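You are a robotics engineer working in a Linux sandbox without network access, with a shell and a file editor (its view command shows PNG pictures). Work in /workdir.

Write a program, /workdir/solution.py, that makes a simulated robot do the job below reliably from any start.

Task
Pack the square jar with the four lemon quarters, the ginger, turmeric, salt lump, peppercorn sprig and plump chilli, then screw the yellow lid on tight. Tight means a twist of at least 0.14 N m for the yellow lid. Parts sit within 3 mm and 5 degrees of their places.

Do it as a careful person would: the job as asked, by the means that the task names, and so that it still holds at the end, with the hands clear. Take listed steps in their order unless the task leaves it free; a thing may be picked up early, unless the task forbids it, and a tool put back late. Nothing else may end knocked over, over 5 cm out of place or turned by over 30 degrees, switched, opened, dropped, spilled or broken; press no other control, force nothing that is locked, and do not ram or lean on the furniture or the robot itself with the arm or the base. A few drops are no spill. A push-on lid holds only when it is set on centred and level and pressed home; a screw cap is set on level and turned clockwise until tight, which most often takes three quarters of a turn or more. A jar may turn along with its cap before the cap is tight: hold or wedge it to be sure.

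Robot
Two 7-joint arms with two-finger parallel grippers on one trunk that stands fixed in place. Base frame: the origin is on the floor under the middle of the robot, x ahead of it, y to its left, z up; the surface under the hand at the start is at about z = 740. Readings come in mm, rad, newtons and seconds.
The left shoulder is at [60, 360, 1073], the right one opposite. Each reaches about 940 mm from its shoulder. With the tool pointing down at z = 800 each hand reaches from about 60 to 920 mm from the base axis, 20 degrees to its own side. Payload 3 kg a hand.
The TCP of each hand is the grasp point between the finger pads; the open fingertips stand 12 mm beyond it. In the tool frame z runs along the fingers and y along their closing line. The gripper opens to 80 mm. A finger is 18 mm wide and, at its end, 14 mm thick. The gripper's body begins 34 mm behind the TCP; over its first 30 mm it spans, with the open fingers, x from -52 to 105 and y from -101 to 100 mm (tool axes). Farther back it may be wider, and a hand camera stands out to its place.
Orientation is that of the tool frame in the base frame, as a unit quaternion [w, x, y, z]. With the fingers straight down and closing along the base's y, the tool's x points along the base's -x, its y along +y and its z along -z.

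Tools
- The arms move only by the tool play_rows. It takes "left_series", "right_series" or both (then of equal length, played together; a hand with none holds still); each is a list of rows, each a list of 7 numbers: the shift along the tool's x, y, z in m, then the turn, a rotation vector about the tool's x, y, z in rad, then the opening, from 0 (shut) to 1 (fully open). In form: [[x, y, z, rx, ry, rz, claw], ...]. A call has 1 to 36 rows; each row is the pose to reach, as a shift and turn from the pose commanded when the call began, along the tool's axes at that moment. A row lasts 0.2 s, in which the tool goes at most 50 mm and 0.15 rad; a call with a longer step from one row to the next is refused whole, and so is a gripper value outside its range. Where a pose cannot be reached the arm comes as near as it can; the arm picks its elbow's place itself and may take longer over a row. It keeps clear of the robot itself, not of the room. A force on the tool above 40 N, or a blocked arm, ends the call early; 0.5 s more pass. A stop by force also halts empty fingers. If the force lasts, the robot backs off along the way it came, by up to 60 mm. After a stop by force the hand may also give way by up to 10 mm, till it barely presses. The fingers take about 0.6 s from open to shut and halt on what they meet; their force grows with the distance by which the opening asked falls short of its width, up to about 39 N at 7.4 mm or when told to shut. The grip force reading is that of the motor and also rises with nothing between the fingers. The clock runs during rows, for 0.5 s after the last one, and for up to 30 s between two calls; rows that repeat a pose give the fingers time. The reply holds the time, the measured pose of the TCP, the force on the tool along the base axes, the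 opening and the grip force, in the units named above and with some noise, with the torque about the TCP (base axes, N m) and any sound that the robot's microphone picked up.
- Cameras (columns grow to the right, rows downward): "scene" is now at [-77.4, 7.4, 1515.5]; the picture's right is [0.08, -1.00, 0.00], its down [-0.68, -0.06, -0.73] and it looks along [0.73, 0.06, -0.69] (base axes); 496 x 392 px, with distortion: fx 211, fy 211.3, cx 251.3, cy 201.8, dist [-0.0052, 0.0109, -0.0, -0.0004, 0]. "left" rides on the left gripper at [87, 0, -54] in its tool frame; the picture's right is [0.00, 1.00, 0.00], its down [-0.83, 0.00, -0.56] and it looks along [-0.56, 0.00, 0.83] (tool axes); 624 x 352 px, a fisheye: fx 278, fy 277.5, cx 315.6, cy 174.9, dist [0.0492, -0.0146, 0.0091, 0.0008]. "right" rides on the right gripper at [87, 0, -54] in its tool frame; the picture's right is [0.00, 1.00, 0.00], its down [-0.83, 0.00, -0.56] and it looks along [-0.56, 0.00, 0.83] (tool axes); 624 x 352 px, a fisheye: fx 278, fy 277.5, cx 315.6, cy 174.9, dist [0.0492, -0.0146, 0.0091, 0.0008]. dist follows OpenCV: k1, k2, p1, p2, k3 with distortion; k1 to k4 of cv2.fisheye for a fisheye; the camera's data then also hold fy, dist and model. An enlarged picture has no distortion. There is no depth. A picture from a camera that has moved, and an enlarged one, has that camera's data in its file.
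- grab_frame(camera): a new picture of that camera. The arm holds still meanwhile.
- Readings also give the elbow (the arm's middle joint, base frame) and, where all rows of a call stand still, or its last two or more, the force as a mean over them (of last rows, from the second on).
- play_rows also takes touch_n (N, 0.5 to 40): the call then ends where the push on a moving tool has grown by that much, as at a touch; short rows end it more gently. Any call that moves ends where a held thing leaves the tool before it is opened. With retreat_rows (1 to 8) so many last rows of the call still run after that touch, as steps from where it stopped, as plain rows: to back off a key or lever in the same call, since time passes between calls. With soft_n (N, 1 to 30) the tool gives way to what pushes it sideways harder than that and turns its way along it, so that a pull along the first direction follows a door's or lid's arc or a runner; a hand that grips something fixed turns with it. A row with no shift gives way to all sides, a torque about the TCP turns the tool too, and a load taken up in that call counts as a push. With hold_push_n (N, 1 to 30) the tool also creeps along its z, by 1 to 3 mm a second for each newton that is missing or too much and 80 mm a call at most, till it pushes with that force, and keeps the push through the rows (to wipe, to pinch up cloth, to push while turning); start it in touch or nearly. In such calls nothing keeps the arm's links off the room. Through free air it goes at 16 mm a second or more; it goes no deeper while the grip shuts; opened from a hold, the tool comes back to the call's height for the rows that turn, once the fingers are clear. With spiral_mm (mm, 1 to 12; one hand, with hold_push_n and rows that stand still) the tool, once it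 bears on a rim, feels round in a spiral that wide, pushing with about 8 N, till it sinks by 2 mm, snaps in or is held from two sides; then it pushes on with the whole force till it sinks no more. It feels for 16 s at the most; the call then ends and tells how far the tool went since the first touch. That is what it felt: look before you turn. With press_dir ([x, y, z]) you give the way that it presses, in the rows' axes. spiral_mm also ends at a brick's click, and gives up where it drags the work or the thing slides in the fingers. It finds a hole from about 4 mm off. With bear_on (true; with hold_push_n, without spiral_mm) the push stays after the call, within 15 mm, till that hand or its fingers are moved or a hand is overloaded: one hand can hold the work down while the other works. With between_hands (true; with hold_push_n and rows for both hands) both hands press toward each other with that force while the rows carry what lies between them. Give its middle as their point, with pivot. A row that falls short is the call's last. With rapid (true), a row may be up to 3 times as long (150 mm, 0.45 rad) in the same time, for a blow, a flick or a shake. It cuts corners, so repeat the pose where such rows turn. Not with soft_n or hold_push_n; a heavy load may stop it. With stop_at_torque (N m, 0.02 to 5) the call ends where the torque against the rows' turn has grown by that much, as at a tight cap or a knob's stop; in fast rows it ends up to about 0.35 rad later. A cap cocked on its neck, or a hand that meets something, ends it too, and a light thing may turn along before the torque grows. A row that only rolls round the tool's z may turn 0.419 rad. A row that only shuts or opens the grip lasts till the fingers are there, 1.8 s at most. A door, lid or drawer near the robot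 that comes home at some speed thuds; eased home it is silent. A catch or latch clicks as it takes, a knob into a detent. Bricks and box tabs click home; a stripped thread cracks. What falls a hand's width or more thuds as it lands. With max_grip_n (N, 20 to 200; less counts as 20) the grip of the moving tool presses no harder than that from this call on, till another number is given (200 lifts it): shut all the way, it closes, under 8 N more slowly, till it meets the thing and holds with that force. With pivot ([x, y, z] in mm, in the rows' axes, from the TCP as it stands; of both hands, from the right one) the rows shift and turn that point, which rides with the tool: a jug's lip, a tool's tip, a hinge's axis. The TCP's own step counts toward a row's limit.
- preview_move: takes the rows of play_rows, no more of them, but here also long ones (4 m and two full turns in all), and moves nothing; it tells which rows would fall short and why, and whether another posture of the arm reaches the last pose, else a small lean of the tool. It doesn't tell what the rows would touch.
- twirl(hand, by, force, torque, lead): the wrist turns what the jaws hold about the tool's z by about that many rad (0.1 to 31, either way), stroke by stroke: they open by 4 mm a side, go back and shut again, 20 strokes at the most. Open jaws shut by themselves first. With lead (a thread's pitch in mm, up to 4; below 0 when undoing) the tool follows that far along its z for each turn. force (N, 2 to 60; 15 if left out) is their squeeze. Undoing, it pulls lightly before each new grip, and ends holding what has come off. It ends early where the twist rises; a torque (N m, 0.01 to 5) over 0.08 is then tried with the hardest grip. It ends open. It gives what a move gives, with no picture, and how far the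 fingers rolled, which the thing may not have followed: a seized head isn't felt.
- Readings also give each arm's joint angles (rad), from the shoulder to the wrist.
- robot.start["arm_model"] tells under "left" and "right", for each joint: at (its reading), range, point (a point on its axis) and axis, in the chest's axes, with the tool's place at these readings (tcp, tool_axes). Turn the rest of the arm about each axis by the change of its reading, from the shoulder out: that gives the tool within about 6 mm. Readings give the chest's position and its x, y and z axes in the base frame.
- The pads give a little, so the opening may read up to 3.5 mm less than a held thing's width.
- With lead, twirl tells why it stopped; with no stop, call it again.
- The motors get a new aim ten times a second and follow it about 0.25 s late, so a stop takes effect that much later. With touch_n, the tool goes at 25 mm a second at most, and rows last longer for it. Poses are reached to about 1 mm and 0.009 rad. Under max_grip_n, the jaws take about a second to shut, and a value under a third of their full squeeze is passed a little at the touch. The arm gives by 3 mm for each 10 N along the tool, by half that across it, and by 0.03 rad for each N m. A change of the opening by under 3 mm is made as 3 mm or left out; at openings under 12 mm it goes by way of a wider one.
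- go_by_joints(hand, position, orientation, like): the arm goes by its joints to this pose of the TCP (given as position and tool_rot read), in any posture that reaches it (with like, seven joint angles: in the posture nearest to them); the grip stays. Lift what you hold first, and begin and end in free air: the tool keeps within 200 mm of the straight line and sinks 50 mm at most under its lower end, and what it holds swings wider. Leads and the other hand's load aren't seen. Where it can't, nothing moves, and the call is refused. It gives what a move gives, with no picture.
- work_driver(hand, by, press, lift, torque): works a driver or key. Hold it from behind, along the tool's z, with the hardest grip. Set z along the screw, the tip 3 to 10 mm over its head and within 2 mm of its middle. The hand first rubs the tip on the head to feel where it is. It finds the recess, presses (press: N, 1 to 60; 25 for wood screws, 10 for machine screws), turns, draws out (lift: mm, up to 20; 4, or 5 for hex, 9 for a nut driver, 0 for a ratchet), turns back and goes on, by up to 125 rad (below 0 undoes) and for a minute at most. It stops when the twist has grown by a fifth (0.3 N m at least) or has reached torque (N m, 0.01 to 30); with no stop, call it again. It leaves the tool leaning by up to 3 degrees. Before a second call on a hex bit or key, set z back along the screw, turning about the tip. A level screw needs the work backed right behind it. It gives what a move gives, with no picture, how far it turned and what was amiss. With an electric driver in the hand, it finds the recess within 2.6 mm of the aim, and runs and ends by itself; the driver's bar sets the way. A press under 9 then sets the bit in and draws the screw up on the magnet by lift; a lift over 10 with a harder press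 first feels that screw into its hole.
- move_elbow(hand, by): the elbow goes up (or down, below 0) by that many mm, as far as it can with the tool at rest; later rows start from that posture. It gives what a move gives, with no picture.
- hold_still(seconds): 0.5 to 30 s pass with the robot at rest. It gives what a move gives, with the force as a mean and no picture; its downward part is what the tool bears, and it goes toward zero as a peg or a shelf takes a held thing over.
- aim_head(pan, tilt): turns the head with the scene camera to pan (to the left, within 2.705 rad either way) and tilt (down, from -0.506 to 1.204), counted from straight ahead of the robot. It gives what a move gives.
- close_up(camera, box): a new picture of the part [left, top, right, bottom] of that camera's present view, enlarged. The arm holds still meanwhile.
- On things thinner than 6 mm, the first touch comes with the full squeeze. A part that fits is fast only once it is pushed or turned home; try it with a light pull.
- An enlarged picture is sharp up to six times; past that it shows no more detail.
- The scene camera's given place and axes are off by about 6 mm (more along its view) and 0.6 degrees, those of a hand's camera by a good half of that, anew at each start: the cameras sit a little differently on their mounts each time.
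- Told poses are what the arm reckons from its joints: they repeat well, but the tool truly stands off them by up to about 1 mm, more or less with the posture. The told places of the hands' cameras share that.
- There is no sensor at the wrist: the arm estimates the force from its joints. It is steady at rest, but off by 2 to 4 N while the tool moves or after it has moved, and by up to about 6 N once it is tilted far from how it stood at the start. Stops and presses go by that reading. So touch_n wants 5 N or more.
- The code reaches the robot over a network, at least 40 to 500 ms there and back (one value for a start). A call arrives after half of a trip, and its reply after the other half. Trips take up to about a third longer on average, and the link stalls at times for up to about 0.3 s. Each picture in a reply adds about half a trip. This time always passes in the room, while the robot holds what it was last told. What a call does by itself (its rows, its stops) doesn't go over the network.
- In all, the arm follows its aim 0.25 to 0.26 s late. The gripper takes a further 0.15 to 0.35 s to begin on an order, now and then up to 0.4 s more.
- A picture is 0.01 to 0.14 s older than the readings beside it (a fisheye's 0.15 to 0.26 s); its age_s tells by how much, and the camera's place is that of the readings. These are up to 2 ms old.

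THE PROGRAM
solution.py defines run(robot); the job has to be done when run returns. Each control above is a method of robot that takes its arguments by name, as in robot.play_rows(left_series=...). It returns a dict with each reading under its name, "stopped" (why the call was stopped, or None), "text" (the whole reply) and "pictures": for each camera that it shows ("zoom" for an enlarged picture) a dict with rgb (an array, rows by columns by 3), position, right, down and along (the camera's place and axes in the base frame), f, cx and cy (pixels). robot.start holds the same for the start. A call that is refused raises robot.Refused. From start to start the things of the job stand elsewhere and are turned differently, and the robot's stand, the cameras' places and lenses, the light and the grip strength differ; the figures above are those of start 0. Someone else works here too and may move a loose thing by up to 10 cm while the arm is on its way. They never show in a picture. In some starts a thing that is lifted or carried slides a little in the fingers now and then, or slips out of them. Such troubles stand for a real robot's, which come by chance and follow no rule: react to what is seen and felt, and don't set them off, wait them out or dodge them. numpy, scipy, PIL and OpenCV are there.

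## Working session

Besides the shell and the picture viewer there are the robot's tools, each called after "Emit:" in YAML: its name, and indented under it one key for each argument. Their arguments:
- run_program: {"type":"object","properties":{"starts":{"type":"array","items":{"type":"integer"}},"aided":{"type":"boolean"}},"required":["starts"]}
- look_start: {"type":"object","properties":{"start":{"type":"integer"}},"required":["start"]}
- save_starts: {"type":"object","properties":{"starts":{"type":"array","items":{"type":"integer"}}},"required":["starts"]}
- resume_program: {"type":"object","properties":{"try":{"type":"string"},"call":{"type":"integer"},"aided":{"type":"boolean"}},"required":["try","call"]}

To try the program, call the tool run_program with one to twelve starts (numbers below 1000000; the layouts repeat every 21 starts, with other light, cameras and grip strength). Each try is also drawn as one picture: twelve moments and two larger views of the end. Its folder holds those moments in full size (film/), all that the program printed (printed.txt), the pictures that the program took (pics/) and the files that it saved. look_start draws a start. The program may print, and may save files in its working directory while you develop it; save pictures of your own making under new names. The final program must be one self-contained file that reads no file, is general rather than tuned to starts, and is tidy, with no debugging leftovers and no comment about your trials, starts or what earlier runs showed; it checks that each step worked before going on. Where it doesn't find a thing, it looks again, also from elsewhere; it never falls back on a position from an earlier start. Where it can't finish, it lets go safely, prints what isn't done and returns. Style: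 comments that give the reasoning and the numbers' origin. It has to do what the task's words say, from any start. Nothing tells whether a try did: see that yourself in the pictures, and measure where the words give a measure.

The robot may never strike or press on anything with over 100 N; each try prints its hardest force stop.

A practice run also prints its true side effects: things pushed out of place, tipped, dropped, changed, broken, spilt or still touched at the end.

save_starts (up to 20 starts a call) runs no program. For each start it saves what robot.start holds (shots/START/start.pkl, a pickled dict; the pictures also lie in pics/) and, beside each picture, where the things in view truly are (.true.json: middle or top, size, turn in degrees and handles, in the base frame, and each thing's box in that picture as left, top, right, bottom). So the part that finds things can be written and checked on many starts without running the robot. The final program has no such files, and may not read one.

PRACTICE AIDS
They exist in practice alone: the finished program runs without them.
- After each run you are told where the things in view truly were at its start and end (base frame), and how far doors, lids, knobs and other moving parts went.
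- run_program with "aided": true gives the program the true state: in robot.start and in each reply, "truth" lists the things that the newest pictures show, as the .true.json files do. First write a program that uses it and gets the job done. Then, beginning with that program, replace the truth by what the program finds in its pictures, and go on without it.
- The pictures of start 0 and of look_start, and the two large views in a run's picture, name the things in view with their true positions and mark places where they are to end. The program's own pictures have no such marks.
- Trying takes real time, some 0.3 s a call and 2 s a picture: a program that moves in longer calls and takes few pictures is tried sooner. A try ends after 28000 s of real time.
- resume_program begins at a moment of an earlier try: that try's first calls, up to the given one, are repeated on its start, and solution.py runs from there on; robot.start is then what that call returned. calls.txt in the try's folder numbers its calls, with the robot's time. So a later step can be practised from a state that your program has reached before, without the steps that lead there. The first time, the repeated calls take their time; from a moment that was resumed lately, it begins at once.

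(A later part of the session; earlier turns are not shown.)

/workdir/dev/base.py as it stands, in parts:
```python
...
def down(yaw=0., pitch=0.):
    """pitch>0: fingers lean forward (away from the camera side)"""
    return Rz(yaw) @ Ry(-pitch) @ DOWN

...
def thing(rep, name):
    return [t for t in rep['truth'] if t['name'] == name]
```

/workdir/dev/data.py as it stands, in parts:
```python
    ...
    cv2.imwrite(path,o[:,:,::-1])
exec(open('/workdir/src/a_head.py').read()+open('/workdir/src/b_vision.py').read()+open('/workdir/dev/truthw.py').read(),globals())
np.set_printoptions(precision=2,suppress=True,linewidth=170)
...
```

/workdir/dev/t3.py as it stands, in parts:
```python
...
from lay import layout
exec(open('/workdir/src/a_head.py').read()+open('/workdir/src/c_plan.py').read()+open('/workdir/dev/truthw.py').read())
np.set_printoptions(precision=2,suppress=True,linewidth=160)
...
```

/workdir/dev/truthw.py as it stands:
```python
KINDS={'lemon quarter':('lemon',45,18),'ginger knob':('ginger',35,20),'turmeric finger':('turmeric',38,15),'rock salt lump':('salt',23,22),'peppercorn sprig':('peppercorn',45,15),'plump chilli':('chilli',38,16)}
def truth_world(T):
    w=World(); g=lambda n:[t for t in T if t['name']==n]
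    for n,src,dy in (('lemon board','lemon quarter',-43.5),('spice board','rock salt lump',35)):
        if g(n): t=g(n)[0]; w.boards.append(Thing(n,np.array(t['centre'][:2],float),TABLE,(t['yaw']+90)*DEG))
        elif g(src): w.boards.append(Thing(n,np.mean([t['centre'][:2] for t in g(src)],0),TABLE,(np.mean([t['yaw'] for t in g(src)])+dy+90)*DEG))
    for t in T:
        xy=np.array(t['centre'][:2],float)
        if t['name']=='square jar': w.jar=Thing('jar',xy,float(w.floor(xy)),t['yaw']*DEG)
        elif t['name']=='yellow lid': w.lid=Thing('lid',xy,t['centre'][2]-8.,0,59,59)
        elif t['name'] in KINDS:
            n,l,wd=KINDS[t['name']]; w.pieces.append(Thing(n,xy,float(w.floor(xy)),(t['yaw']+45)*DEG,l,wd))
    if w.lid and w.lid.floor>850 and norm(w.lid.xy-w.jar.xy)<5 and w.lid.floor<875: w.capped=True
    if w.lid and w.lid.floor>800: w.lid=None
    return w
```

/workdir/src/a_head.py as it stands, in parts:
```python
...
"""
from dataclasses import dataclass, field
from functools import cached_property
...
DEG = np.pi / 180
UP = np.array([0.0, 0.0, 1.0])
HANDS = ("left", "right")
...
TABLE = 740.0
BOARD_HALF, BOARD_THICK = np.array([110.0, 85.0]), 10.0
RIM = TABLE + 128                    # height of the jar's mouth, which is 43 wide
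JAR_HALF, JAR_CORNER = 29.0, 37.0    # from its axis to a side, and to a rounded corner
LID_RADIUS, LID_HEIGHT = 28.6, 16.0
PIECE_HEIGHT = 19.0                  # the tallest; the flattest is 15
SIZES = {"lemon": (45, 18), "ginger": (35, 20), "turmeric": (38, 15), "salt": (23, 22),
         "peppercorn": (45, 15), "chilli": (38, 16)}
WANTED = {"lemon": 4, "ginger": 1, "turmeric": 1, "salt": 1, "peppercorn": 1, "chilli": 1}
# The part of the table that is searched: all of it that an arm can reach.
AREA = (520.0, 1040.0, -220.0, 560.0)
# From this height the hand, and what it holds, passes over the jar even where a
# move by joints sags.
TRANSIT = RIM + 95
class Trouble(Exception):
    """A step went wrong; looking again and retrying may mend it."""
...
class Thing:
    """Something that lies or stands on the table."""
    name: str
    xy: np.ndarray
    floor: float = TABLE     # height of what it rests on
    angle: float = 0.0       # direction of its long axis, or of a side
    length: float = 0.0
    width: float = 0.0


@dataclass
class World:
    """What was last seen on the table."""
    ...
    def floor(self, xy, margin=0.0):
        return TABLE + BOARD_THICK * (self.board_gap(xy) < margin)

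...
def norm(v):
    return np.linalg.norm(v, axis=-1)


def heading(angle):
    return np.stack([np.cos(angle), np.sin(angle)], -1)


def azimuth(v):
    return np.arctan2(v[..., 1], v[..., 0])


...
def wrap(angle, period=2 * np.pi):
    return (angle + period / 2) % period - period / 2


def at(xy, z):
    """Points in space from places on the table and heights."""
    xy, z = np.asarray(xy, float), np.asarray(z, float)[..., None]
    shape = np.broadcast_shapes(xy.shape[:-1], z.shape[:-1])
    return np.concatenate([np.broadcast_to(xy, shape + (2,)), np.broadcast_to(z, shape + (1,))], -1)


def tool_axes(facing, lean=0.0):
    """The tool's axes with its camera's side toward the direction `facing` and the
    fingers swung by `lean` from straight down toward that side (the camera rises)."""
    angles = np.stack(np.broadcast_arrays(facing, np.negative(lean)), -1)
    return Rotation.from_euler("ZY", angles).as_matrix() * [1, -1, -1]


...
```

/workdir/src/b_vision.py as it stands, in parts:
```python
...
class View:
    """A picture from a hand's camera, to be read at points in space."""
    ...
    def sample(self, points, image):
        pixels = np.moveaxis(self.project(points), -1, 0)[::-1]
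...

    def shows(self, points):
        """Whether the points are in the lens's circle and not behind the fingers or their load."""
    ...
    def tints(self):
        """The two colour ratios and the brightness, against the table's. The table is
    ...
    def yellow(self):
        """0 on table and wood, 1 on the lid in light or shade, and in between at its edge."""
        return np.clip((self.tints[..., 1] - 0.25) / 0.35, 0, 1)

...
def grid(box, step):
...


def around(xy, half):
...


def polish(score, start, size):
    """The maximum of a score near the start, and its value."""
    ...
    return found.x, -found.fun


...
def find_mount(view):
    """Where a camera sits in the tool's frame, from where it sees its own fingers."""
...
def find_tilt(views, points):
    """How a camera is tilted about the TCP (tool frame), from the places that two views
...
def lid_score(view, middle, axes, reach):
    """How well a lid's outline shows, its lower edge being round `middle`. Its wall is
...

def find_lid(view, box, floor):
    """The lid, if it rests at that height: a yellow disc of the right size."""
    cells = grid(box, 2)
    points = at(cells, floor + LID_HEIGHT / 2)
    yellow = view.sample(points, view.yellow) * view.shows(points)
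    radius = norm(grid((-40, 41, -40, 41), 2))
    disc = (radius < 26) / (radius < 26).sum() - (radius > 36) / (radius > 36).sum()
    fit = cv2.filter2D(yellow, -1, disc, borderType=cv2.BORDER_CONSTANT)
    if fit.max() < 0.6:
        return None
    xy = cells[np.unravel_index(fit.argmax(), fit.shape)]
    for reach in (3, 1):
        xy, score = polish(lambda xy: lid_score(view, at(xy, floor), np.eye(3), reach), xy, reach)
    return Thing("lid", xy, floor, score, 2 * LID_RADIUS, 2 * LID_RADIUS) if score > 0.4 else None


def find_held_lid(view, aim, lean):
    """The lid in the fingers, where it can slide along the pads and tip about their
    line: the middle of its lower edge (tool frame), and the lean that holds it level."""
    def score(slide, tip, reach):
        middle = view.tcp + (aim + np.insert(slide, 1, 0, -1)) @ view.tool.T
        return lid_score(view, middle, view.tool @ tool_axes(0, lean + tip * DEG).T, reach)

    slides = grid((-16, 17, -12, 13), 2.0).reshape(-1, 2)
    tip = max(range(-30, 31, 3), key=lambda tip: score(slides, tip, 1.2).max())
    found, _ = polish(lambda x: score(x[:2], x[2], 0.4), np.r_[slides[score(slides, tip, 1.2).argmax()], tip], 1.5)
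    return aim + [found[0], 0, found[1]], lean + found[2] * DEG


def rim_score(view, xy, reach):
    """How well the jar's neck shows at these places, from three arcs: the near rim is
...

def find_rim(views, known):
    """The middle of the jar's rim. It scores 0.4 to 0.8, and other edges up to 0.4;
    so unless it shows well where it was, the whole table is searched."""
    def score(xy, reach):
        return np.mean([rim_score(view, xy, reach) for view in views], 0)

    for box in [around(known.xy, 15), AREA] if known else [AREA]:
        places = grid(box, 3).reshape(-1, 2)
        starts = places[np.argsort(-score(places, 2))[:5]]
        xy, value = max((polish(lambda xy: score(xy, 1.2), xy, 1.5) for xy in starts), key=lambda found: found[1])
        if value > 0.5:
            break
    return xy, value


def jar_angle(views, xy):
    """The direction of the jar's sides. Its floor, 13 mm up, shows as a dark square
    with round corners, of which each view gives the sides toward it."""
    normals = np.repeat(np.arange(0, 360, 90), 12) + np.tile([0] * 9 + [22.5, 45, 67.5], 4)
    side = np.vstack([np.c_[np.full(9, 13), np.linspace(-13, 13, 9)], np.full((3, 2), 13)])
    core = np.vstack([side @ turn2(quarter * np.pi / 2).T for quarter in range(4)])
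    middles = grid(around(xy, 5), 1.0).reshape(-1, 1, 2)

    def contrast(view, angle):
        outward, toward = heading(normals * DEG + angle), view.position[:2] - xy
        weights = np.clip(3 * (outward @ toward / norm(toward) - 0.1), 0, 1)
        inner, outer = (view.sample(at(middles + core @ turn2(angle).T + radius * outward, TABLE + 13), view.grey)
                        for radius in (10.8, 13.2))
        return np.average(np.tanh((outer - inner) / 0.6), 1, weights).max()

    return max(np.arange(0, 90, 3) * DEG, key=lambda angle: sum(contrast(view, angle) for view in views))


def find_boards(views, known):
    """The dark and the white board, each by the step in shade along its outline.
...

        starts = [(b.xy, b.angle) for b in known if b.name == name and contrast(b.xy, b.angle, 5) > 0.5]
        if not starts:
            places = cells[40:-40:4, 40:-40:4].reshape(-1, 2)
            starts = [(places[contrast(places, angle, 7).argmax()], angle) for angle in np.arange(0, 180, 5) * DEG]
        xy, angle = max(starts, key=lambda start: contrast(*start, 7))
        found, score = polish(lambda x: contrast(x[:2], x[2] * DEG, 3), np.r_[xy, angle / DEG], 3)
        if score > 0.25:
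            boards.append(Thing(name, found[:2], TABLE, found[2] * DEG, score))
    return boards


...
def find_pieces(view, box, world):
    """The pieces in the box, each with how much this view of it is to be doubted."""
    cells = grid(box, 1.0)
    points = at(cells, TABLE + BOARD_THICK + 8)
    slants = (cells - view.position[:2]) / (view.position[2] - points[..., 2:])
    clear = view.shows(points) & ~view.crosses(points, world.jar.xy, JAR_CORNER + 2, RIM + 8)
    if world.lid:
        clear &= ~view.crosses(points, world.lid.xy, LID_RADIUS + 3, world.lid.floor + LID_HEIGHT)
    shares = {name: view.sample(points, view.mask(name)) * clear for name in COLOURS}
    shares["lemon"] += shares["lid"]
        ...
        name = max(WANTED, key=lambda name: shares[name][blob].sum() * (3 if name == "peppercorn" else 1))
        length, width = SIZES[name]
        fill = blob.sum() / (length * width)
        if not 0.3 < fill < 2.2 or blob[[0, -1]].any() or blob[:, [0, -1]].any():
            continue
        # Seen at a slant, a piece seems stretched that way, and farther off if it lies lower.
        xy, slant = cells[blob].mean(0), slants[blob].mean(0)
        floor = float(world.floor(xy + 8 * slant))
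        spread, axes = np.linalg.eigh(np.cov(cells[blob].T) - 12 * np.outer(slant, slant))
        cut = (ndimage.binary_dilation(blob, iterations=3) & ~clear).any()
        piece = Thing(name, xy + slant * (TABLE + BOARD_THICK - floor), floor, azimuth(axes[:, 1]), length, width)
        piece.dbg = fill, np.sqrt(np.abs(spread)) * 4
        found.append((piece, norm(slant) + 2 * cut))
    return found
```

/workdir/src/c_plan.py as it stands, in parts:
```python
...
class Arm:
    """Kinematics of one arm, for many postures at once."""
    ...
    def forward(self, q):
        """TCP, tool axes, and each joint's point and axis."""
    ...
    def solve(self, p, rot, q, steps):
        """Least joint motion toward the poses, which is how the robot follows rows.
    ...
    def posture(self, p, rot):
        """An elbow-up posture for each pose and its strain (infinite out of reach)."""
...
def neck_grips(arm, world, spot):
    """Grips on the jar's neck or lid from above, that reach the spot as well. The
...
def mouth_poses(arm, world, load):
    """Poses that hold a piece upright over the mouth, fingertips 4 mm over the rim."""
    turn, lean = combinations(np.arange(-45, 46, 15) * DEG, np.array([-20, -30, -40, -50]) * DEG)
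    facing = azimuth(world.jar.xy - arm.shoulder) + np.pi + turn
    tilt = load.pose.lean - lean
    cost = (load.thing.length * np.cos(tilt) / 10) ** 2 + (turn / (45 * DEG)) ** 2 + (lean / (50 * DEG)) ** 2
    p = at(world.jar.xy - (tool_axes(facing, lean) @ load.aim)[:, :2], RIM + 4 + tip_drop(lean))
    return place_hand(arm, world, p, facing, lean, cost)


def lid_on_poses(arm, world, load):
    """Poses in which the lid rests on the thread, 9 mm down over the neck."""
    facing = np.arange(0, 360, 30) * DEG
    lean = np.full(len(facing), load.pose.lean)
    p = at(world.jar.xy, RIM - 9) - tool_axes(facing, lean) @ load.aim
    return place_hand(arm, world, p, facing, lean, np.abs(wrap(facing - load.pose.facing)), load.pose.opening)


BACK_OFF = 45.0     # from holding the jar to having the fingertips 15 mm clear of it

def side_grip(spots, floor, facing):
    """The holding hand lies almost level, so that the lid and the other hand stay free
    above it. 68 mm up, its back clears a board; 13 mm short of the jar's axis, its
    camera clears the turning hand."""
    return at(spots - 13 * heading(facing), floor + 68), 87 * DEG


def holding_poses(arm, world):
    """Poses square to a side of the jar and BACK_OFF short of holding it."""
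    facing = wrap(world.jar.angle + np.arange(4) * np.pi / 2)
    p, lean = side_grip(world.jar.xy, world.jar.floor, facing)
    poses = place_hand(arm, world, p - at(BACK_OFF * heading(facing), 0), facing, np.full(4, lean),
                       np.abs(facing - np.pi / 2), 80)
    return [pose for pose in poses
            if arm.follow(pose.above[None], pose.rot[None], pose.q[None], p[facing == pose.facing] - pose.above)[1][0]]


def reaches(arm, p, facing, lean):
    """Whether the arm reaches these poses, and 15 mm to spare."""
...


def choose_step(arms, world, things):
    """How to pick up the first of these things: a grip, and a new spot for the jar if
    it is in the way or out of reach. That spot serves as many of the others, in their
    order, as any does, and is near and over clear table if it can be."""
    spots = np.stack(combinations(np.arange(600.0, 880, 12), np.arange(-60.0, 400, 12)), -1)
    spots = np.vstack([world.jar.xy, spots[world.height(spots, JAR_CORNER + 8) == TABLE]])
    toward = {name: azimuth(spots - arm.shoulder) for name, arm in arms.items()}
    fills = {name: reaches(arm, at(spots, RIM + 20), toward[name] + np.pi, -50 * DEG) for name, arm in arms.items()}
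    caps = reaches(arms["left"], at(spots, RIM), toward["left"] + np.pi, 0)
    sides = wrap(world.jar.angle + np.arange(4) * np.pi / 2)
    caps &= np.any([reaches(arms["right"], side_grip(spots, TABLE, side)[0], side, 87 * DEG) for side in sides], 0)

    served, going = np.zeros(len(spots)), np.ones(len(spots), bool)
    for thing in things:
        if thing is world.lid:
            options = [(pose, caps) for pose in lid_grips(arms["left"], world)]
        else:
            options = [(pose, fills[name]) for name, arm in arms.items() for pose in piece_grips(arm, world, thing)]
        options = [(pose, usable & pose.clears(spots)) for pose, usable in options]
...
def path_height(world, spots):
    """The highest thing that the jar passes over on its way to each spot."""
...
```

View /tmp/a.png

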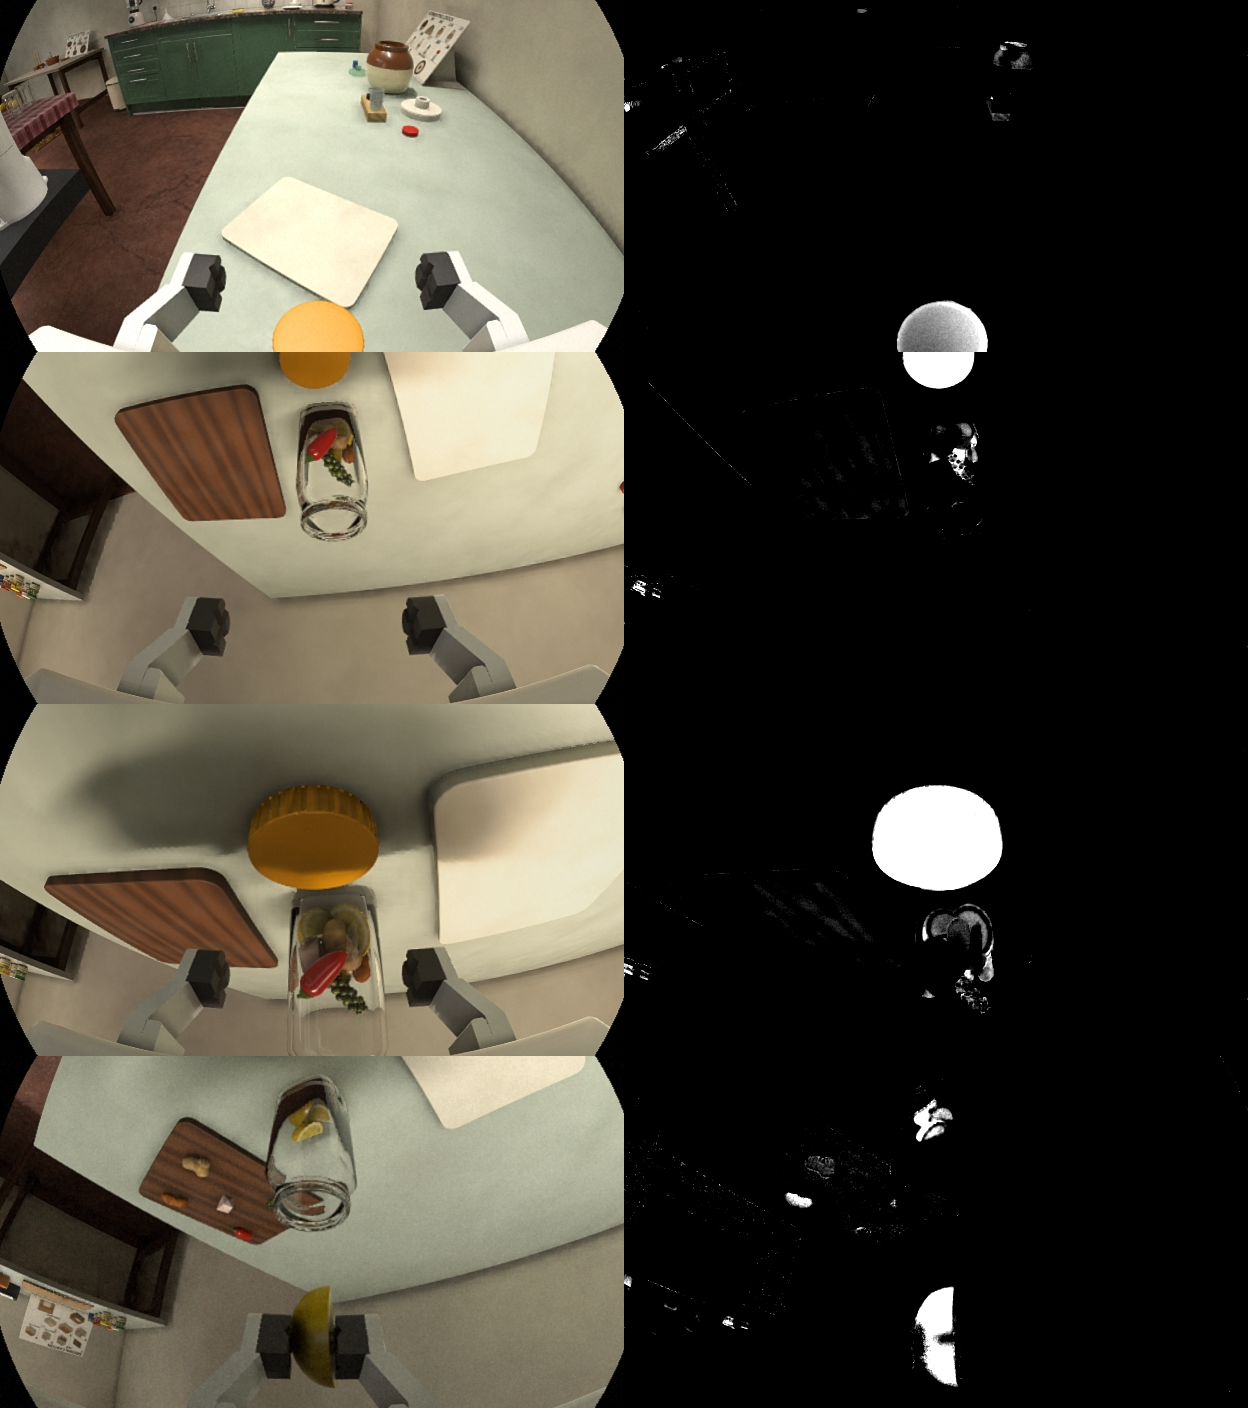

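```bash
cd /workdir; python - <<'E'
s=open('src/b_vision.py').read()
s=s.replace("np.clip((self.tints[..., 1] - 0.25) / 0.35, 0, 1)","np.clip(self.tints[..., 1] / 0.25 - 1, 0, 1)")
a=s.index('def find_lid'); b=s.index('def find_held_lid')
s=s[:a]+'''def find_lid(view, box, floor):
    """The lid, if it rests at that height: a yellow disc of the right size."""
    cells = grid(box, 2)
    points = at(cells, floor + LID_HEIGHT / 2)
    radius = norm(grid((-40, 41, -40, 41), 2))
    disc = (radius < 26) / (radius < 26).sum() - (radius > 36) / (radius > 36).sum()
    fit = cv2.filter2D(view.sample(points, view.yellow) * view.shows(points), -1, disc, borderType=cv2.BORDER_CONSTANT)
    xy = cells[np.unravel_index(fit.argmax(), fit.shape)]
    for reach in (3, 1):
        xy, score = polish(lambda xy: lid_score(view, at(xy, floor), np.eye(3), reach), xy, reach)
    if fit.max() > 0.5 and score > 0.45:
        return Thing("lid", xy, floor, 0, 2 * LID_RADIUS, 2 * LID_RADIUS, doubt=1 - score)
    return None


'''+s[b:]
a=s.index('def find_rim'); b=s.index('def jar_angle')
s=s[:a]+'''def find_jar(views, known):
    """The open jar. Its neck scores 0.4 to 0.8 and other edges up to 0.4, so unless it
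    shows well near where it was, the whole table is searched."""
    def score(xy, reach):
        return np.mean([rim_score(view, xy, reach) for view in views], 0)

    for box in [around(known.xy, 30), AREA] if known else [AREA]:
        places = grid(box, 3).reshape(-1, 2)
        starts = places[np.argsort(-score(places, 2))[:5]]
        xy, value = max((polish(lambda xy: score(xy, 1.2), xy, 1.5) for xy in starts), key=lambda found: found[1])
        if value > 0.5:
            break
    return Thing("jar", xy, doubt=1 - value) if value > 0.35 else None


'''+s[b:]
s=s.replace("boards.append(Thing(name, found[:2], TABLE, found[2] * DEG, score))","boards.append(Thing(name, found[:2], TABLE, found[2] * DEG, doubt=1 - score))")
s=s.replace('"""The pieces in the box, each with how much this view of it is to be doubted."""','"""The pieces in the box; doubtful where seen at a slant or partly hidden."""')
a=s.index('        spread, axes = np.linalg.eigh')
s=s[:a]+'''        axis = np.linalg.eigh(np.cov(cells[blob].T) - 12 * np.outer(slant, slant))[1][:, 1]
        hidden = (ndimage.binary_dilation(blob, iterations=3) & ~clear).any()
        found.append(Thing(name, xy + slant * (TABLE + BOARD_THICK - floor), floor, azimuth(axis), length, width,
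                           doubt=norm(slant) + 2 * hidden + 4 * abs(np.log(fill)) ** 2))
    return found


def surest(things):
    return min(filter(None, things), key=lambda thing: thing.doubt, default=None)


def see_world(views, old):
    """All that the views show. Of the old world it keeps only the jar's turn."""
    world = World(boards=find_boards(views, old.boards))
    lid = surest(find_lid(view, AREA, floor) for view in views for floor in (TABLE, CAPPED))
    world.capped = lid is not None and lid.floor == CAPPED
    if lid and not world.capped:
        world.lid = surest(find_lid(view, around(lid.xy, 60), float(world.floor(lid.xy))) for view in views)
    world.jar = Thing("jar", lid.xy) if world.capped else find_jar(views, old.jar)
    if world.jar is None:
        raise Trouble("the jar is not in sight")
    for piece in sorted((p for view in views for p in find_pieces(view, PIECE_AREA, world)), key=lambda p: p.doubt):
        if all(norm(piece.xy - other.xy) > (22 if piece.name == other.name else 12) for other in world.pieces):
            world.pieces.append(piece)
    return world


def see_again(view, thing, world):
    """The thing in a close view, if it is within 8 mm of where it was seen before."""
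    if thing.name in WANTED:
        found = [piece for piece in find_pieces(view, around(thing.xy, 45), world) if piece.name == thing.name]
    elif thing.name == "lid" or world.capped:
        found = [find_lid(view, around(thing.xy, 60), CAPPED if world.capped else thing.floor)]
    else:
        found = [find_jar([view], thing)]
    return surest(seen for seen in found if seen and norm(seen.xy - thing.xy) < 8)
'''
open('src/b_vision.py','w').write(s)
s=open('src/a_head.py').read()
s=s.replace('''    width: float = 0.0

''','''    width: float = 0.0
    doubt: float = 0.0       # ranks the sightings of one thing

''',1)
s=s.replace('''LID_RADIUS, LID_HEIGHT = 28.6, 16.0
''','''LID_RADIUS, LID_HEIGHT = 28.6, 16.0
SEATED, CAPPED = RIM - 9, RIM - 11   # the lid's lower edge, resting on the thread and half on
''')
s=s.replace('''AREA = (520.0, 1040.0, -220.0, 560.0)
''','''AREA = (520.0, 1040.0, -220.0, 560.0)
PIECE_AREA = (535.0, 1020.0, -205.0, 550.0)
''')
open('src/a_head.py','w').write(s)
s=open('src/c_plan.py').read().replace("RIM - 9)","SEATED)").replace('''    """Poses in which the lid rests on the thread, 9 mm down over the neck."""''','''    """Poses in which the lid rests level on the thread."""''')
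s=s.replace("def side_grip(spots, floor, facing):","def side_grip(spots, facing):").replace("floor + 68), 87","TABLE + 68), 87").replace("side_grip(world.jar.xy, world.jar.floor, facing)","side_grip(world.jar.xy, facing)").replace("side_grip(spots, TABLE, side)","side_grip(spots, side)")
s=s.replace("tilt = load.pose.lean - lean","tilt = load.lean - lean").replace("np.full(len(facing), load.pose.lean)","np.full(len(facing), load.lean)")
open('src/c_plan.py','w').write(s)
E
cat > src/d_job.py <<'E'


# ---------------------------------------------------------------- moving

@dataclass
class Load:
    """What a hand holds, and how it was gripped."""
    thing: Thing
    pose: Pose
    width: float         # the opening that the grip read
    aim: np.ndarray      # in the tool's frame, the point that has to meet the mouth's middle
    lean: float          # the lean at which it lies as it lay on the table


class Hand:
    """One arm and its camera. Each move is checked against the pose read afterwards."""

    def __init__(self, job, name):
        self.job, self.name, self.arm = job, name, Arm(name, job.reading)
        self.opening, self.station = 80.0, None
        self.mount, self.tilt = None, np.zeros(3)
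        self.mount = find_mount(self.view(job.reading))

    def read(self, what):
        return np.array(self.job.reading[f"{self.name}_{what}"], float)

    @property
    def p(self):
        return self.read("position")

    @property
    def rot(self):
        return Rotation.from_quat(self.read("tool_rot"), scalar_first=True).as_matrix()

    @property
    def width(self):
        return float(self.read("gripper_width"))

    @property
    def loaded(self):
        return self.job.load is not None and self.job.load.pose.hand == self.name

    def view(self, reply):
        return View(reply["pictures"][self.name], self.p, self.rot, self.width, self.loaded, self.mount, self.tilt)

    def look(self):
        return self.view(self.job.call("grab_frame", camera=self.name))

    def play(self, steps, **limits):
        """Plays rows of shift (mm) and turn in the tool's frame; tells if they were stopped."""
        rows = [[*(np.array(step[:3]) / 1000).tolist(), *map(float, step[3:]), self.opening / 80] for step in steps]
        return bool(self.job.call("play_rows", **{f"{self.name}_series": rows}, **limits)["stopped"])

    def step_to(self, p, rot):
        return np.r_[self.rot.T @ (p - self.p), Rotation.from_matrix(self.rot.T @ rot).as_rotvec()]

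    def slide(self, p, rot=None, step=30.0, **limits):
        """Goes straight to a pose; tells if a touch stopped it."""
        self.station = None
        whole = self.step_to(p, self.rot if rot is None else rot)
        count = int(min(max(norm(whole[:3]) / step, norm(whole[3:]) / 0.12), 35)) + 1
        if self.play(np.linspace(0, whole, count + 1)[1:], **limits):
            return True
        if norm(p - self.p) > 6:
            raise Trouble(f"the {self.name} arm fell short")
        return False

    def lower(self, p, rot=None):
        """Goes slowly to a pose that should be free. 8 N is twice the force's error."""
        start = self.p
        if self.slide(p, rot, touch_n=8):
            self.slide(start, step=10)
            raise Trouble(f"the {self.name} hand touched something")

    def rise(self):
        if self.p[2] < TRANSIT - 5:
            self.slide(at(self.p[:2], TRANSIT))

    def travel(self, p, rot, like=None):
        """Goes by the joints, high over everything. The robot refuses some such moves
        with a load; rows then trace the same way."""
        self.rise()
        self.station = None
        q = self.arm.posture(p[None], rot[None])[0] if like is None else like[None]
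        q = self.arm.solve(p[None], rot[None], q, 20)[0][0]
        quat = Rotation.from_matrix(rot).as_quat(scalar_first=True)
        try:
            self.job.call("go_by_joints", hand=self.name, position=p.tolist(), orientation=quat.tolist(), like=q.tolist())
        except Trouble:
            start = self.read("joint angles")
            way = self.arm.forward(np.linspace(start, q, int(np.abs(q - start).max() / 0.6) + 2)[1:-1])
            for pose in [*zip(*way[:2]), (p, rot)]:
                if self.slide(*pose):
                    break
        if norm(self.step_to(p, rot) / [10, 10, 10, 0.1, 0.1, 0.1]) > 1:
            raise Trouble(f"the {self.name} arm did not arrive")

    def grip(self, opening, force=20):
        """20 N is the gentlest grip there is; 200 lifts the limit."""
        self.opening = float(np.clip(opening, 0, 80))
        self.play([np.zeros(6)], max_grip_n=force)


# ---------------------------------------------------------------- the job

# TCP, facing and lean of each hand where it waits, out of the other's way, where it
# sees the whole table from in front, and where it sees behind the jar.
STATIONS = {
    ("left", "wait"): ((480, 520, 1080), 125, -15), ("right", "wait"): ((480, -330, 1080), 225, -15),
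    ("left", "front"): ((605, 270, 1100), 180, -5), ("right", "front"): ((605, -50, 1100), 180, -5),
    ("left", "over"): ((710, 270, 1040), 10, 20), ("right", "over"): ((710, -40, 1040), 0, 20),
}

# Within this turn the hand on the lid clears the camera of the hand that holds the jar.
STROKE = 80 * DEG


class Job:
    def __init__(self, robot):
        self.robot, self.reading, self.load = robot, robot.start, None
        self.hands = {name: Hand(self, name) for name in HANDS}
        self.arms = {name: hand.arm for name, hand in self.hands.items()}
        self.world = World()
        self.packed = dict.fromkeys(WANTED, 0)
        self.home = None         # where the jar stood before it was set aside
        self.turned, self.tight = 0.0, False
        self.target, self.setbacks = None, []

    def call(self, control, **arguments):
        try:
            reply = getattr(self.robot, control)(**arguments)
        except self.robot.Refused as refusal:
            raise Trouble(f"{control} was refused: {refusal}") from None
        if "left_position" in reply:
            self.reading = reply
        return reply

    def send(self, name, station):
        hand = self.take(name) if station == "over" else self.hands[name]
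        if hand.station != station:
            p, facing, lean = STATIONS[name, station]
            hand.travel(np.array(p, float), tool_axes(facing * DEG, lean * DEG))
            hand.station = station
        return hand

    def take(self, name):
        """The hand that works next, with the other one out of its way."""
        self.send(HANDS[name == "left"], "wait")
        return self.hands[name]

    def approach(self, pose):
        hand = self.take(pose.hand)
        hand.travel(pose.above, pose.rot, pose.q)
        return hand

    def look_from(self, station):
        """A view from each hand, first from the one that is over the table."""
        views = {}
        for name in sorted(HANDS, key=lambda name: self.hands[name].station == "wait"):
            hand = self.send(name, station)
            if not hand.loaded and hand.opening < 80:
                hand.grip(80)        # out of the picture's middle
            views[name] = hand.look()
        return [views[name] for name in HANDS]

    def calibrate(self):
        """Measures each camera's tilt on the lid. If the cameras then disagree on the
        lid's place, it was moved meanwhile."""
        for _ in range(3):
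            tilts, places = [], []
            for views in zip(self.look_from("over"), self.look_from("front")):
                lids = [find_lid(view, AREA, TABLE) for view in views]
                if all(lids):
                    tilts.append(find_tilt(views, [at(lid.xy, TABLE + LID_HEIGHT / 2) for lid in lids]))
                    places.append((lids[0].xy + lids[1].xy) / 2)
            if len(tilts) == 2 and norm(np.array(tilts)).max() < 1.5 * DEG and norm(places[0] - places[1]) < 6:
                self.hands["left"].tilt, self.hands["right"].tilt = tilts
                return

    def failures(self, thing):
        """How often something has gone wrong with this thing at this place."""
        return sum(old.name == thing.name and norm(old.xy - thing.xy) < 8 for old in self.setbacks)

    def survey(self):
        """Looks at the table from in front; also from behind if that leaves something
        unseen, if the jar is at a new place, and before the jar is closed."""
        old, views = self.world, []
        for station in ("front", "over"):
            views += self.look_from(station)
            try:
                world = see_world(views, old)
            except Trouble:
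                if station == "over":
                    raise
                continue
            world.pieces = [piece for piece in world.pieces
                            if self.failures(piece) < (5 if self.packed[piece.name] < WANTED[piece.name] else 2)]
            out = Counter(thing.name for thing in world.pieces + [self.load and self.load.thing] if thing)
            known = old.jar is not None and norm(world.jar.xy - old.jar.xy) < 10
            world.jar.angle = old.jar.angle if known else jar_angle(views, world.jar.xy)
            if known and (self.load or world.capped or world.lid and out) and all(
                    out[name] + self.packed[name] >= count for name, count in WANTED.items()):
                break
        self.world = world

    def confirm(self, view, thing):
        """Where a close view shows the thing. If it is missed a second time at a place
        where the survey has shown it again since, the survey is believed."""
        self.target = thing
        seen = see_again(view, thing, self.world)
        if seen is None and not self.failures(thing):
            raise Trouble(f"the {thing.name} is no longer there")
        return seen or thing

    def check_load(self):
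        if self.load and self.hands[self.load.pose.hand].width < 0.6 * self.load.width:
            name, self.load = self.load.thing.name, None
            raise Trouble(f"the {name} slipped out")

    def fetch(self, thing, pose):
        """Picks up a piece or the lid, after a last look from close by."""
        hand = self.approach(pose)
        hand.grip(pose.opening)
        hand.lower(pose.p + 70 * UP, pose.rot)
        seen = self.confirm(hand.look(), thing)
        p = at(seen.xy, pose.p[2])
        hand.slide(p + 30 * UP, pose.rot)
        hand.lower(p, pose.rot)
        hand.grip(0)
        if not 0.5 * thing.width < hand.width < thing.width + 12:
            raise Trouble(f"the fingers missed the {thing.name}")
        if thing.name == "lid":
            aim = at(hand.p[:2], thing.floor)
        else:
            # Most of the way from the middle to the end that will hang down.
            end = heading(pose.facing + wrap(seen.angle - pose.facing, np.pi))
            aim = at(seen.xy + end * (thing.length - thing.width) / 3, thing.floor + 8)
        self.load = Load(thing, pose, hand.width, hand.rot.T @ (aim - hand.p), pose.lean)
        hand.rise()
        self.check_load()

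    def put_back(self):
        """Lays the load down where it came from."""
        pose = self.load.pose
        hand = self.approach(pose)
        hand.slide(pose.p, pose.rot, touch_n=6)
        self.load = None
        hand.grip(pose.opening)
        hand.rise()

    def drop_in(self):
        """Lets the piece go end first into the jar."""
        jar = self.world.jar
        poses = mouth_poses(self.arms[self.load.pose.hand], self.world, self.load)
        if not poses:
            return self.put_back()
        pose = poses[self.failures(jar) % len(poses)]
        hand = self.take(pose.hand)
        # Less leant, the camera sees into the mouth; drawn back, the arm still reaches.
        hand.travel(pose.above + at(50 * heading(pose.facing), 0), tool_axes(pose.facing, -25 * DEG), pose.q)
        self.check_load()
        p = pose.p + at(self.confirm(hand.look(), jar).xy - jar.xy, 0)
        hand.slide(p + 35 * UP, pose.rot)
        hand.lower(p, pose.rot)
        self.check_load()
        self.packed[self.load.thing.name] += 1
        self.load = None
        hand.grip(hand.width + 16)
        hand.rise()

    def move_jar(self, spot):
        """Carries the jar by its neck, only just clear of what is on the way."""
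        world = self.world
        poses = [pose for arm in self.arms.values() for pose in neck_grips(arm, world, spot)]
        if not poses:
            raise Trouble("no hand can move the jar")
        pose = min(poses, key=lambda pose: pose.cost)
        hand = self.approach(pose)
        hand.grip(pose.opening)
        p = at(self.confirm(hand.look(), world.jar).xy, pose.p[2])
        hand.slide(p + 35 * UP, pose.rot)
        hand.lower(p, pose.rot)
        hand.grip(0, 200)
        if self.home is None:
            self.home = world.jar.xy
        lift = path_height(world, spot) - TABLE + 6
        for goal, step in ((p + lift * UP, 5), (at(spot, p[2] + lift), 15)):
            if hand.width < 40:
                raise Trouble("the jar is not in the fingers")
            hand.slide(goal, step=step)
        if hand.slide(at(spot, p[2] - 1), touch_n=8):
            hand.slide(hand.p + 1.5 * UP)
        hand.grip(pose.opening)
        hand.rise()
        world.jar.xy = spot

    def set_lid(self):
        """Sets the lid on the neck, level even if it has slid in the fingers."""
        world, load, hand = self.world, self.load, self.hands["left"]
        aim, lean = find_held_lid(hand.look(), load.aim, load.lean)
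        print("held lid", aim - load.aim, (lean - load.lean) / DEG)
        if norm(aim - load.aim) > 3 or abs(lean - load.lean) > 3 * DEG:    # more than the fit's error
            load.aim, load.lean = aim, lean
        poses = lid_on_poses(hand.arm, world, load)
        if not poses:
            return self.put_back()
        pose = poses[0]
        self.approach(pose)
        self.check_load()
        p = pose.p + at(self.confirm(hand.look(), world.jar).xy - world.jar.xy, 0)
        hand.slide(p + 30 * UP, pose.rot)
        hand.slide(p + 16 * UP, pose.rot)
        stopped = hand.slide(p - 4 * UP, pose.rot, step=1.0, touch_n=6)
        print("lid set", stopped, hand.p - p, hand.read("force"))
        self.load, self.turned = None, 0.0
        hand.grip(pose.opening)
        hand.rise()

    def stroke(self, hand):
        """Grips the lid and turns it, 10 degrees a second so that a stop comes in time.
        Tells how far it went before it came up firm, or None. 0.35 N m is twice the
        error of the torque that is read, and well over the 0.14 that is asked."""
        hand.grip(0)
        if abs(hand.width - 2 * LID_RADIUS) > 4:
            raise Trouble("the fingers missed the lid")
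        idle = hand.read("ft_torque")[2]
        for angle in np.arange(10, STROKE / DEG + 1, 10) * DEG:
            stopped = hand.play([[0, 0, 0, 0, 0, min(i, 5) * 2 * DEG] for i in range(1, 8)], stop_at_torque=0.45)
            self.turned += 10 * DEG
            print("   turned %.0f twist %.2f" % (self.turned / DEG, hand.read("ft_torque")[2] - idle), stopped, hand.p, hand.read("force"), hand.width)
            if stopped or hand.read("ft_torque")[2] - idle > 0.35:
                return angle
        return None

    def screw(self):
        """One hand holds the jar; the other turns the lid till it comes up firm, and
        does so at once again with a fresh grip."""
        world, hand = self.world, self.hands["left"]
        holds = holding_poses(self.arms["right"], world)
        if not holds:
            raise Trouble("the jar cannot be held where it stands")
        hold, holder = holds[0], self.approach(holds[0])
        before = hold.p + at(self.confirm(holder.look(), world.jar).xy - world.jar.xy, 0)
        holder.lower(before, hold.rot)
        try:
            holder.lower(before + at(BACK_OFF * heading(hold.facing), 0), hold.rot)
            holder.grip(0, 200)
            if not 2 * JAR_HALF - 5 < holder.width < 2 * JAR_CORNER:
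                raise Trouble("the fingers missed the jar")
            start = tool_axes(hold.facing + STROKE / 2)
            hand.travel(at(world.jar.xy, TRANSIT), start)
            hand.grip(74)
            p = at(self.confirm(hand.look(), world.jar).xy, RIM + 4)
            hand.lower(p, start)
            was_firm = False
            while not self.tight and self.turned < 4 * np.pi:
                firm = self.stroke(hand)
                self.tight, was_firm = was_firm and firm is not None and firm < 25 * DEG, firm is not None
                hand.grip(74)
                hand.slide(p, start)
        finally:
            hand.grip(80)
            self.send("left", "wait")
            holder.grip(80)
            holder.slide(before, hold.rot, step=10)
            holder.rise()

    def step(self):
        """Looks, and does whatever comes next; tells when nothing is left."""
        self.target = None
        self.survey()
        self.check_load()
        world = self.world
        if self.tight:
            if self.home is None or norm(world.jar.xy - self.home) < 25:
                return True
            self.move_jar(self.home)
        elif world.capped:
            self.screw()
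        elif self.load is None:
            things = sorted(world.pieces, key=lambda piece: (self.failures(piece) > 1, list(WANTED).index(piece.name), piece.xy[0]))
            things += [world.lid] if world.lid else []
            if not things:
                raise Trouble("the lid is not in sight")
            self.target = things[0]
            pose, spot = choose_step(self.arms, world, things)
            if pose:
                self.fetch(things[0], pose)
            elif spot is not None:
                self.move_jar(spot)
            else:
                raise Trouble(f"no grip reaches the {things[0].name}")
        if self.load:
            self.set_lid() if self.load.thing.name == "lid" else self.drop_in()
        return False

    def recover(self):
        for hand in self.hands.values():
            if not hand.loaded and hand.opening < hand.width + 10:
                hand.grip(hand.width + 16)
            hand.rise()

    def work(self):
        self.calibrate()
        for _ in range(30):
            try:
                if self.step():
                    break
            except Trouble as trouble:
                print("Trying again:", trouble)
                self.setbacks += [self.target] if self.target else []
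                self.recover()
        for name in HANDS:
            self.send(name, "wait")


def run(robot):
    Job(robot).work()
E
sed -i 's/^from dataclasses import/from collections import Counter\nfrom dataclasses import/' src/a_head.py
cat > dev/aid.py <<'E'

# ======== development log (truth is only compared, never used)
import pickle, sys, time as _time
LOG=[]; TRUTH={}
np.set_printoptions(precision=1,suppress=True,linewidth=200)
def inside(t):
    j=TRUTH.get('square jar')
    return j and np.hypot(*(np.array(t['centre'])-j[0]['centre'])[:2])<30 and t['centre'][2]<845
def note_truth(job,reply):
    T=reply.get('truth')
    if T is None: return
    for n in {t['name'] for t in T}:
        new=[t for t in T if t['name']==n]
        if n!='lemon quarter':
            o=TRUTH.get(n)
            if o and not (n in KINDS and inside(new[0])) and np.linalg.norm(np.array(o[0]['centre'])-new[0]['centre'])>2.5 and (not job.load or KINDS.get(n,('lid',))[0]!=job.load.thing.name):
                print('   [%.0f] moved'%job.reading['time_s'],n,o[0]['centre'],'->',new[0]['centre'],'yaw',o[0]['yaw'],new[0]['yaw'],'tilt',new[0]['tilt'])
            TRUTH[n]=new
        else:
            old=TRUTH.get(n,[])
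            for t in new:
                if len(old)==4 and not inside(t) and min(np.linalg.norm(np.array(o['centre'])-t['centre']) for o in old)>2.5 and not job.load: print('   [%.0f] lemon at'%job.reading['time_s'],t['centre'],'tilt',t['tilt'])
            TRUTH[n]=new
def err(t):
    n={'jar':'square jar','lid':'yellow lid',**{v[0]:k for k,v in KINDS.items()}}[t.name]
    if n not in TRUTH: return '%s %s'%(t.name[:3],t.xy)
    c=min(TRUTH[n],key=lambda c:norm(c['centre'][:2]-t.xy)); e=norm(c['centre'][:2]-t.xy)
    return '%s %.1f'%(t.name[:3],e)+('/%.0f'%(wrap(t.angle-c['yaw']*DEG,np.pi/2)/DEG) if t.name=='jar' else '')+(' !!!%s'%t.xy if e>8 else '')
_call=Job.call
def call(self,control,**kw):
    r=_call(self,control,**kw)
    ex=[l for l in r['text'].split('\n') if 'heard' in l or 'reach' in l]
    names=[];f=sys._getframe(1)
    while f and len(names)<5: names.append(f.f_code.co_name); f=f.f_back
    if r['stopped'] or (ex and not(ex==['heard: thud'] and 'drop_in' in names and 'grip' in names)): print('   [%.0f]'%r.get('time_s',0),control,names[1:4],r['stopped'],ex)
    if control in('grab_frame','close_up'):
        note_truth(self,r)
        for k,pic in r['pictures'].items():
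            pic=dict(pic); pic['rgb']=cv2.imencode('.png',np.ascontiguousarray(pic['rgb']))[1]; h=self.hands[kw['camera']]
            LOG.append(dict(pic=pic,cam=kw['camera'],kind=k,tags=names,truth=r.get('truth'),all={k:list(v) for k,v in TRUTH.items()},reading={k:v for k,v in self.reading.items() if k not in('pictures','truth','text','arm_model')},station=h.station,cal=(h.mount,h.tilt),load=self.load.thing.name if self.load else None))
    return r
Job.call=call
def wrapm(name,before=None,after=None):
    f=getattr(Job,name)
    def g(self,*a):
        if before: print('[%.0f] #%d'%(self.reading['time_s'],len(LOG)),name,*before(self,*a))
        r=f(self,*a)
        if after: print('      ',name,*after(self,r,*a))
        return r
    setattr(Job,name,g)
wrapm('fetch',lambda s,t,p:(t.name,t.xy,p.hand,'facing %.0f lean %.0f cost %.1f'%(p.facing/DEG,p.lean/DEG,p.cost)),lambda s,r,t,p:('width',s.load.width,s.hands[p.hand].width))
wrapm('move_jar',lambda s,spot:(s.world.jar.xy,spot))
wrapm('put_back',lambda s:())
wrapm('screw',lambda s:())
wrapm('calibrate',None,lambda s,r:[(h.mount,h.tilt/DEG) for h in s.hands.values()])
wrapm('confirm',None,lambda s,r,v,t:(err(r),'doubt %.2f'%r.doubt,'BELIEVED'*(r is t)))
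wrapm('survey',None,lambda s,r:('#%d'%len(LOG),'capped'*s.world.capped,' | '.join(err(t) for t in [s.world.jar,s.world.lid]+s.world.pieces if t),'boards',['%.2f'%b.doubt for b in s.world.boards],'jar %.2f'%s.world.jar.doubt))
def main(job): job.work()
def run(robot):
    OUT=open('out.txt','w',buffering=1); keep=sys.stdout; sys.stdout=OUT; t0=_time.process_time()
    try:
        job=make(robot); note_truth(job,robot.start)
        main(job)
        print('end',job.reading['time_s'],'cpu %.0f'%(_time.process_time()-t0),[(t['name'][:6],t['centre'][2]) for v in TRUTH.values() for t in v if t['name'] in KINDS])
    finally:
        OUT.close(); sys.stdout=keep
        pickle.dump(LOG,open('log.pkl','wb'))
make=Job
E
cat > dev/build.sh <<'E'
#!/bin/bash
# build.sh dev [extra files] | final
cd /workdir
if [ "$1" = final ]; then cat src/a_head.py src/b_vision.py src/c_plan.py src/d_job.py > solution.py
else shift; cat src/a_head.py src/b_vision.py src/c_plan.py src/d_job.py dev/truthw.py dev/aid.py "$@" > solution.py; fi
python -c "import ast;ast.parse(open('solution.py').read())"; python -m pyflakes solution.py 2>/dev/null; wc -l solution.py
E
chmod +x dev/build.sh; dev/build.sh dev
```

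```text
1248 solution.py
```

Emit:
run_program:
  starts: [0]
  aided: true

```text
start 0: the program ran to its end; ended at 792 s after 314 calls; force stops 0; side effects: none; picture: runs/016_start0/film.png
truly, at the start (base frame, mm): square jar middle [752.0, 125.0, 804.0], turned -89.0 degrees; lemon quarter middle [719.0, 388.0, 759.0], turned -87.0 degrees; lemon quarter middle [670.0, 325.0, 759.0], turned -62.0 degrees; lemon quarter middle [798.0, 333.0, 759.0], turned -70.0 degrees; lemon quarter middle [752.0, 273.0, 759.0], turned -95.0 degrees; ginger knob middle [745.0, -6.0, 759.0], turned -57.0 degrees; turmeric finger middle [740.0, -90.0, 758.0], turned -42.0 degrees; rock salt lump middle [804.0, -56.0, 759.0], turned -132.0 degrees; peppercorn sprig middle [868.0, -17.0, 757.0], turned -47.0 degrees; plump chilli middle [858.0, -113.0, 757.0], turned -50.0 degrees; yellow lid middle [637.0, 146.0, 748.0], turned -103.0 degrees; spice board middle [805.0, -55.0, 745.0], turned -97.0 degrees; lemon board middle [739.0, 334.0, 745.0], turned -122.0 degrees
truly, at the end (base frame, mm): square jar middle [753.0, 125.0, 804.0], turned -89.0 degrees; yellow lid middle [753.0, 125.0, 863.0], turned -103.0 degrees
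```

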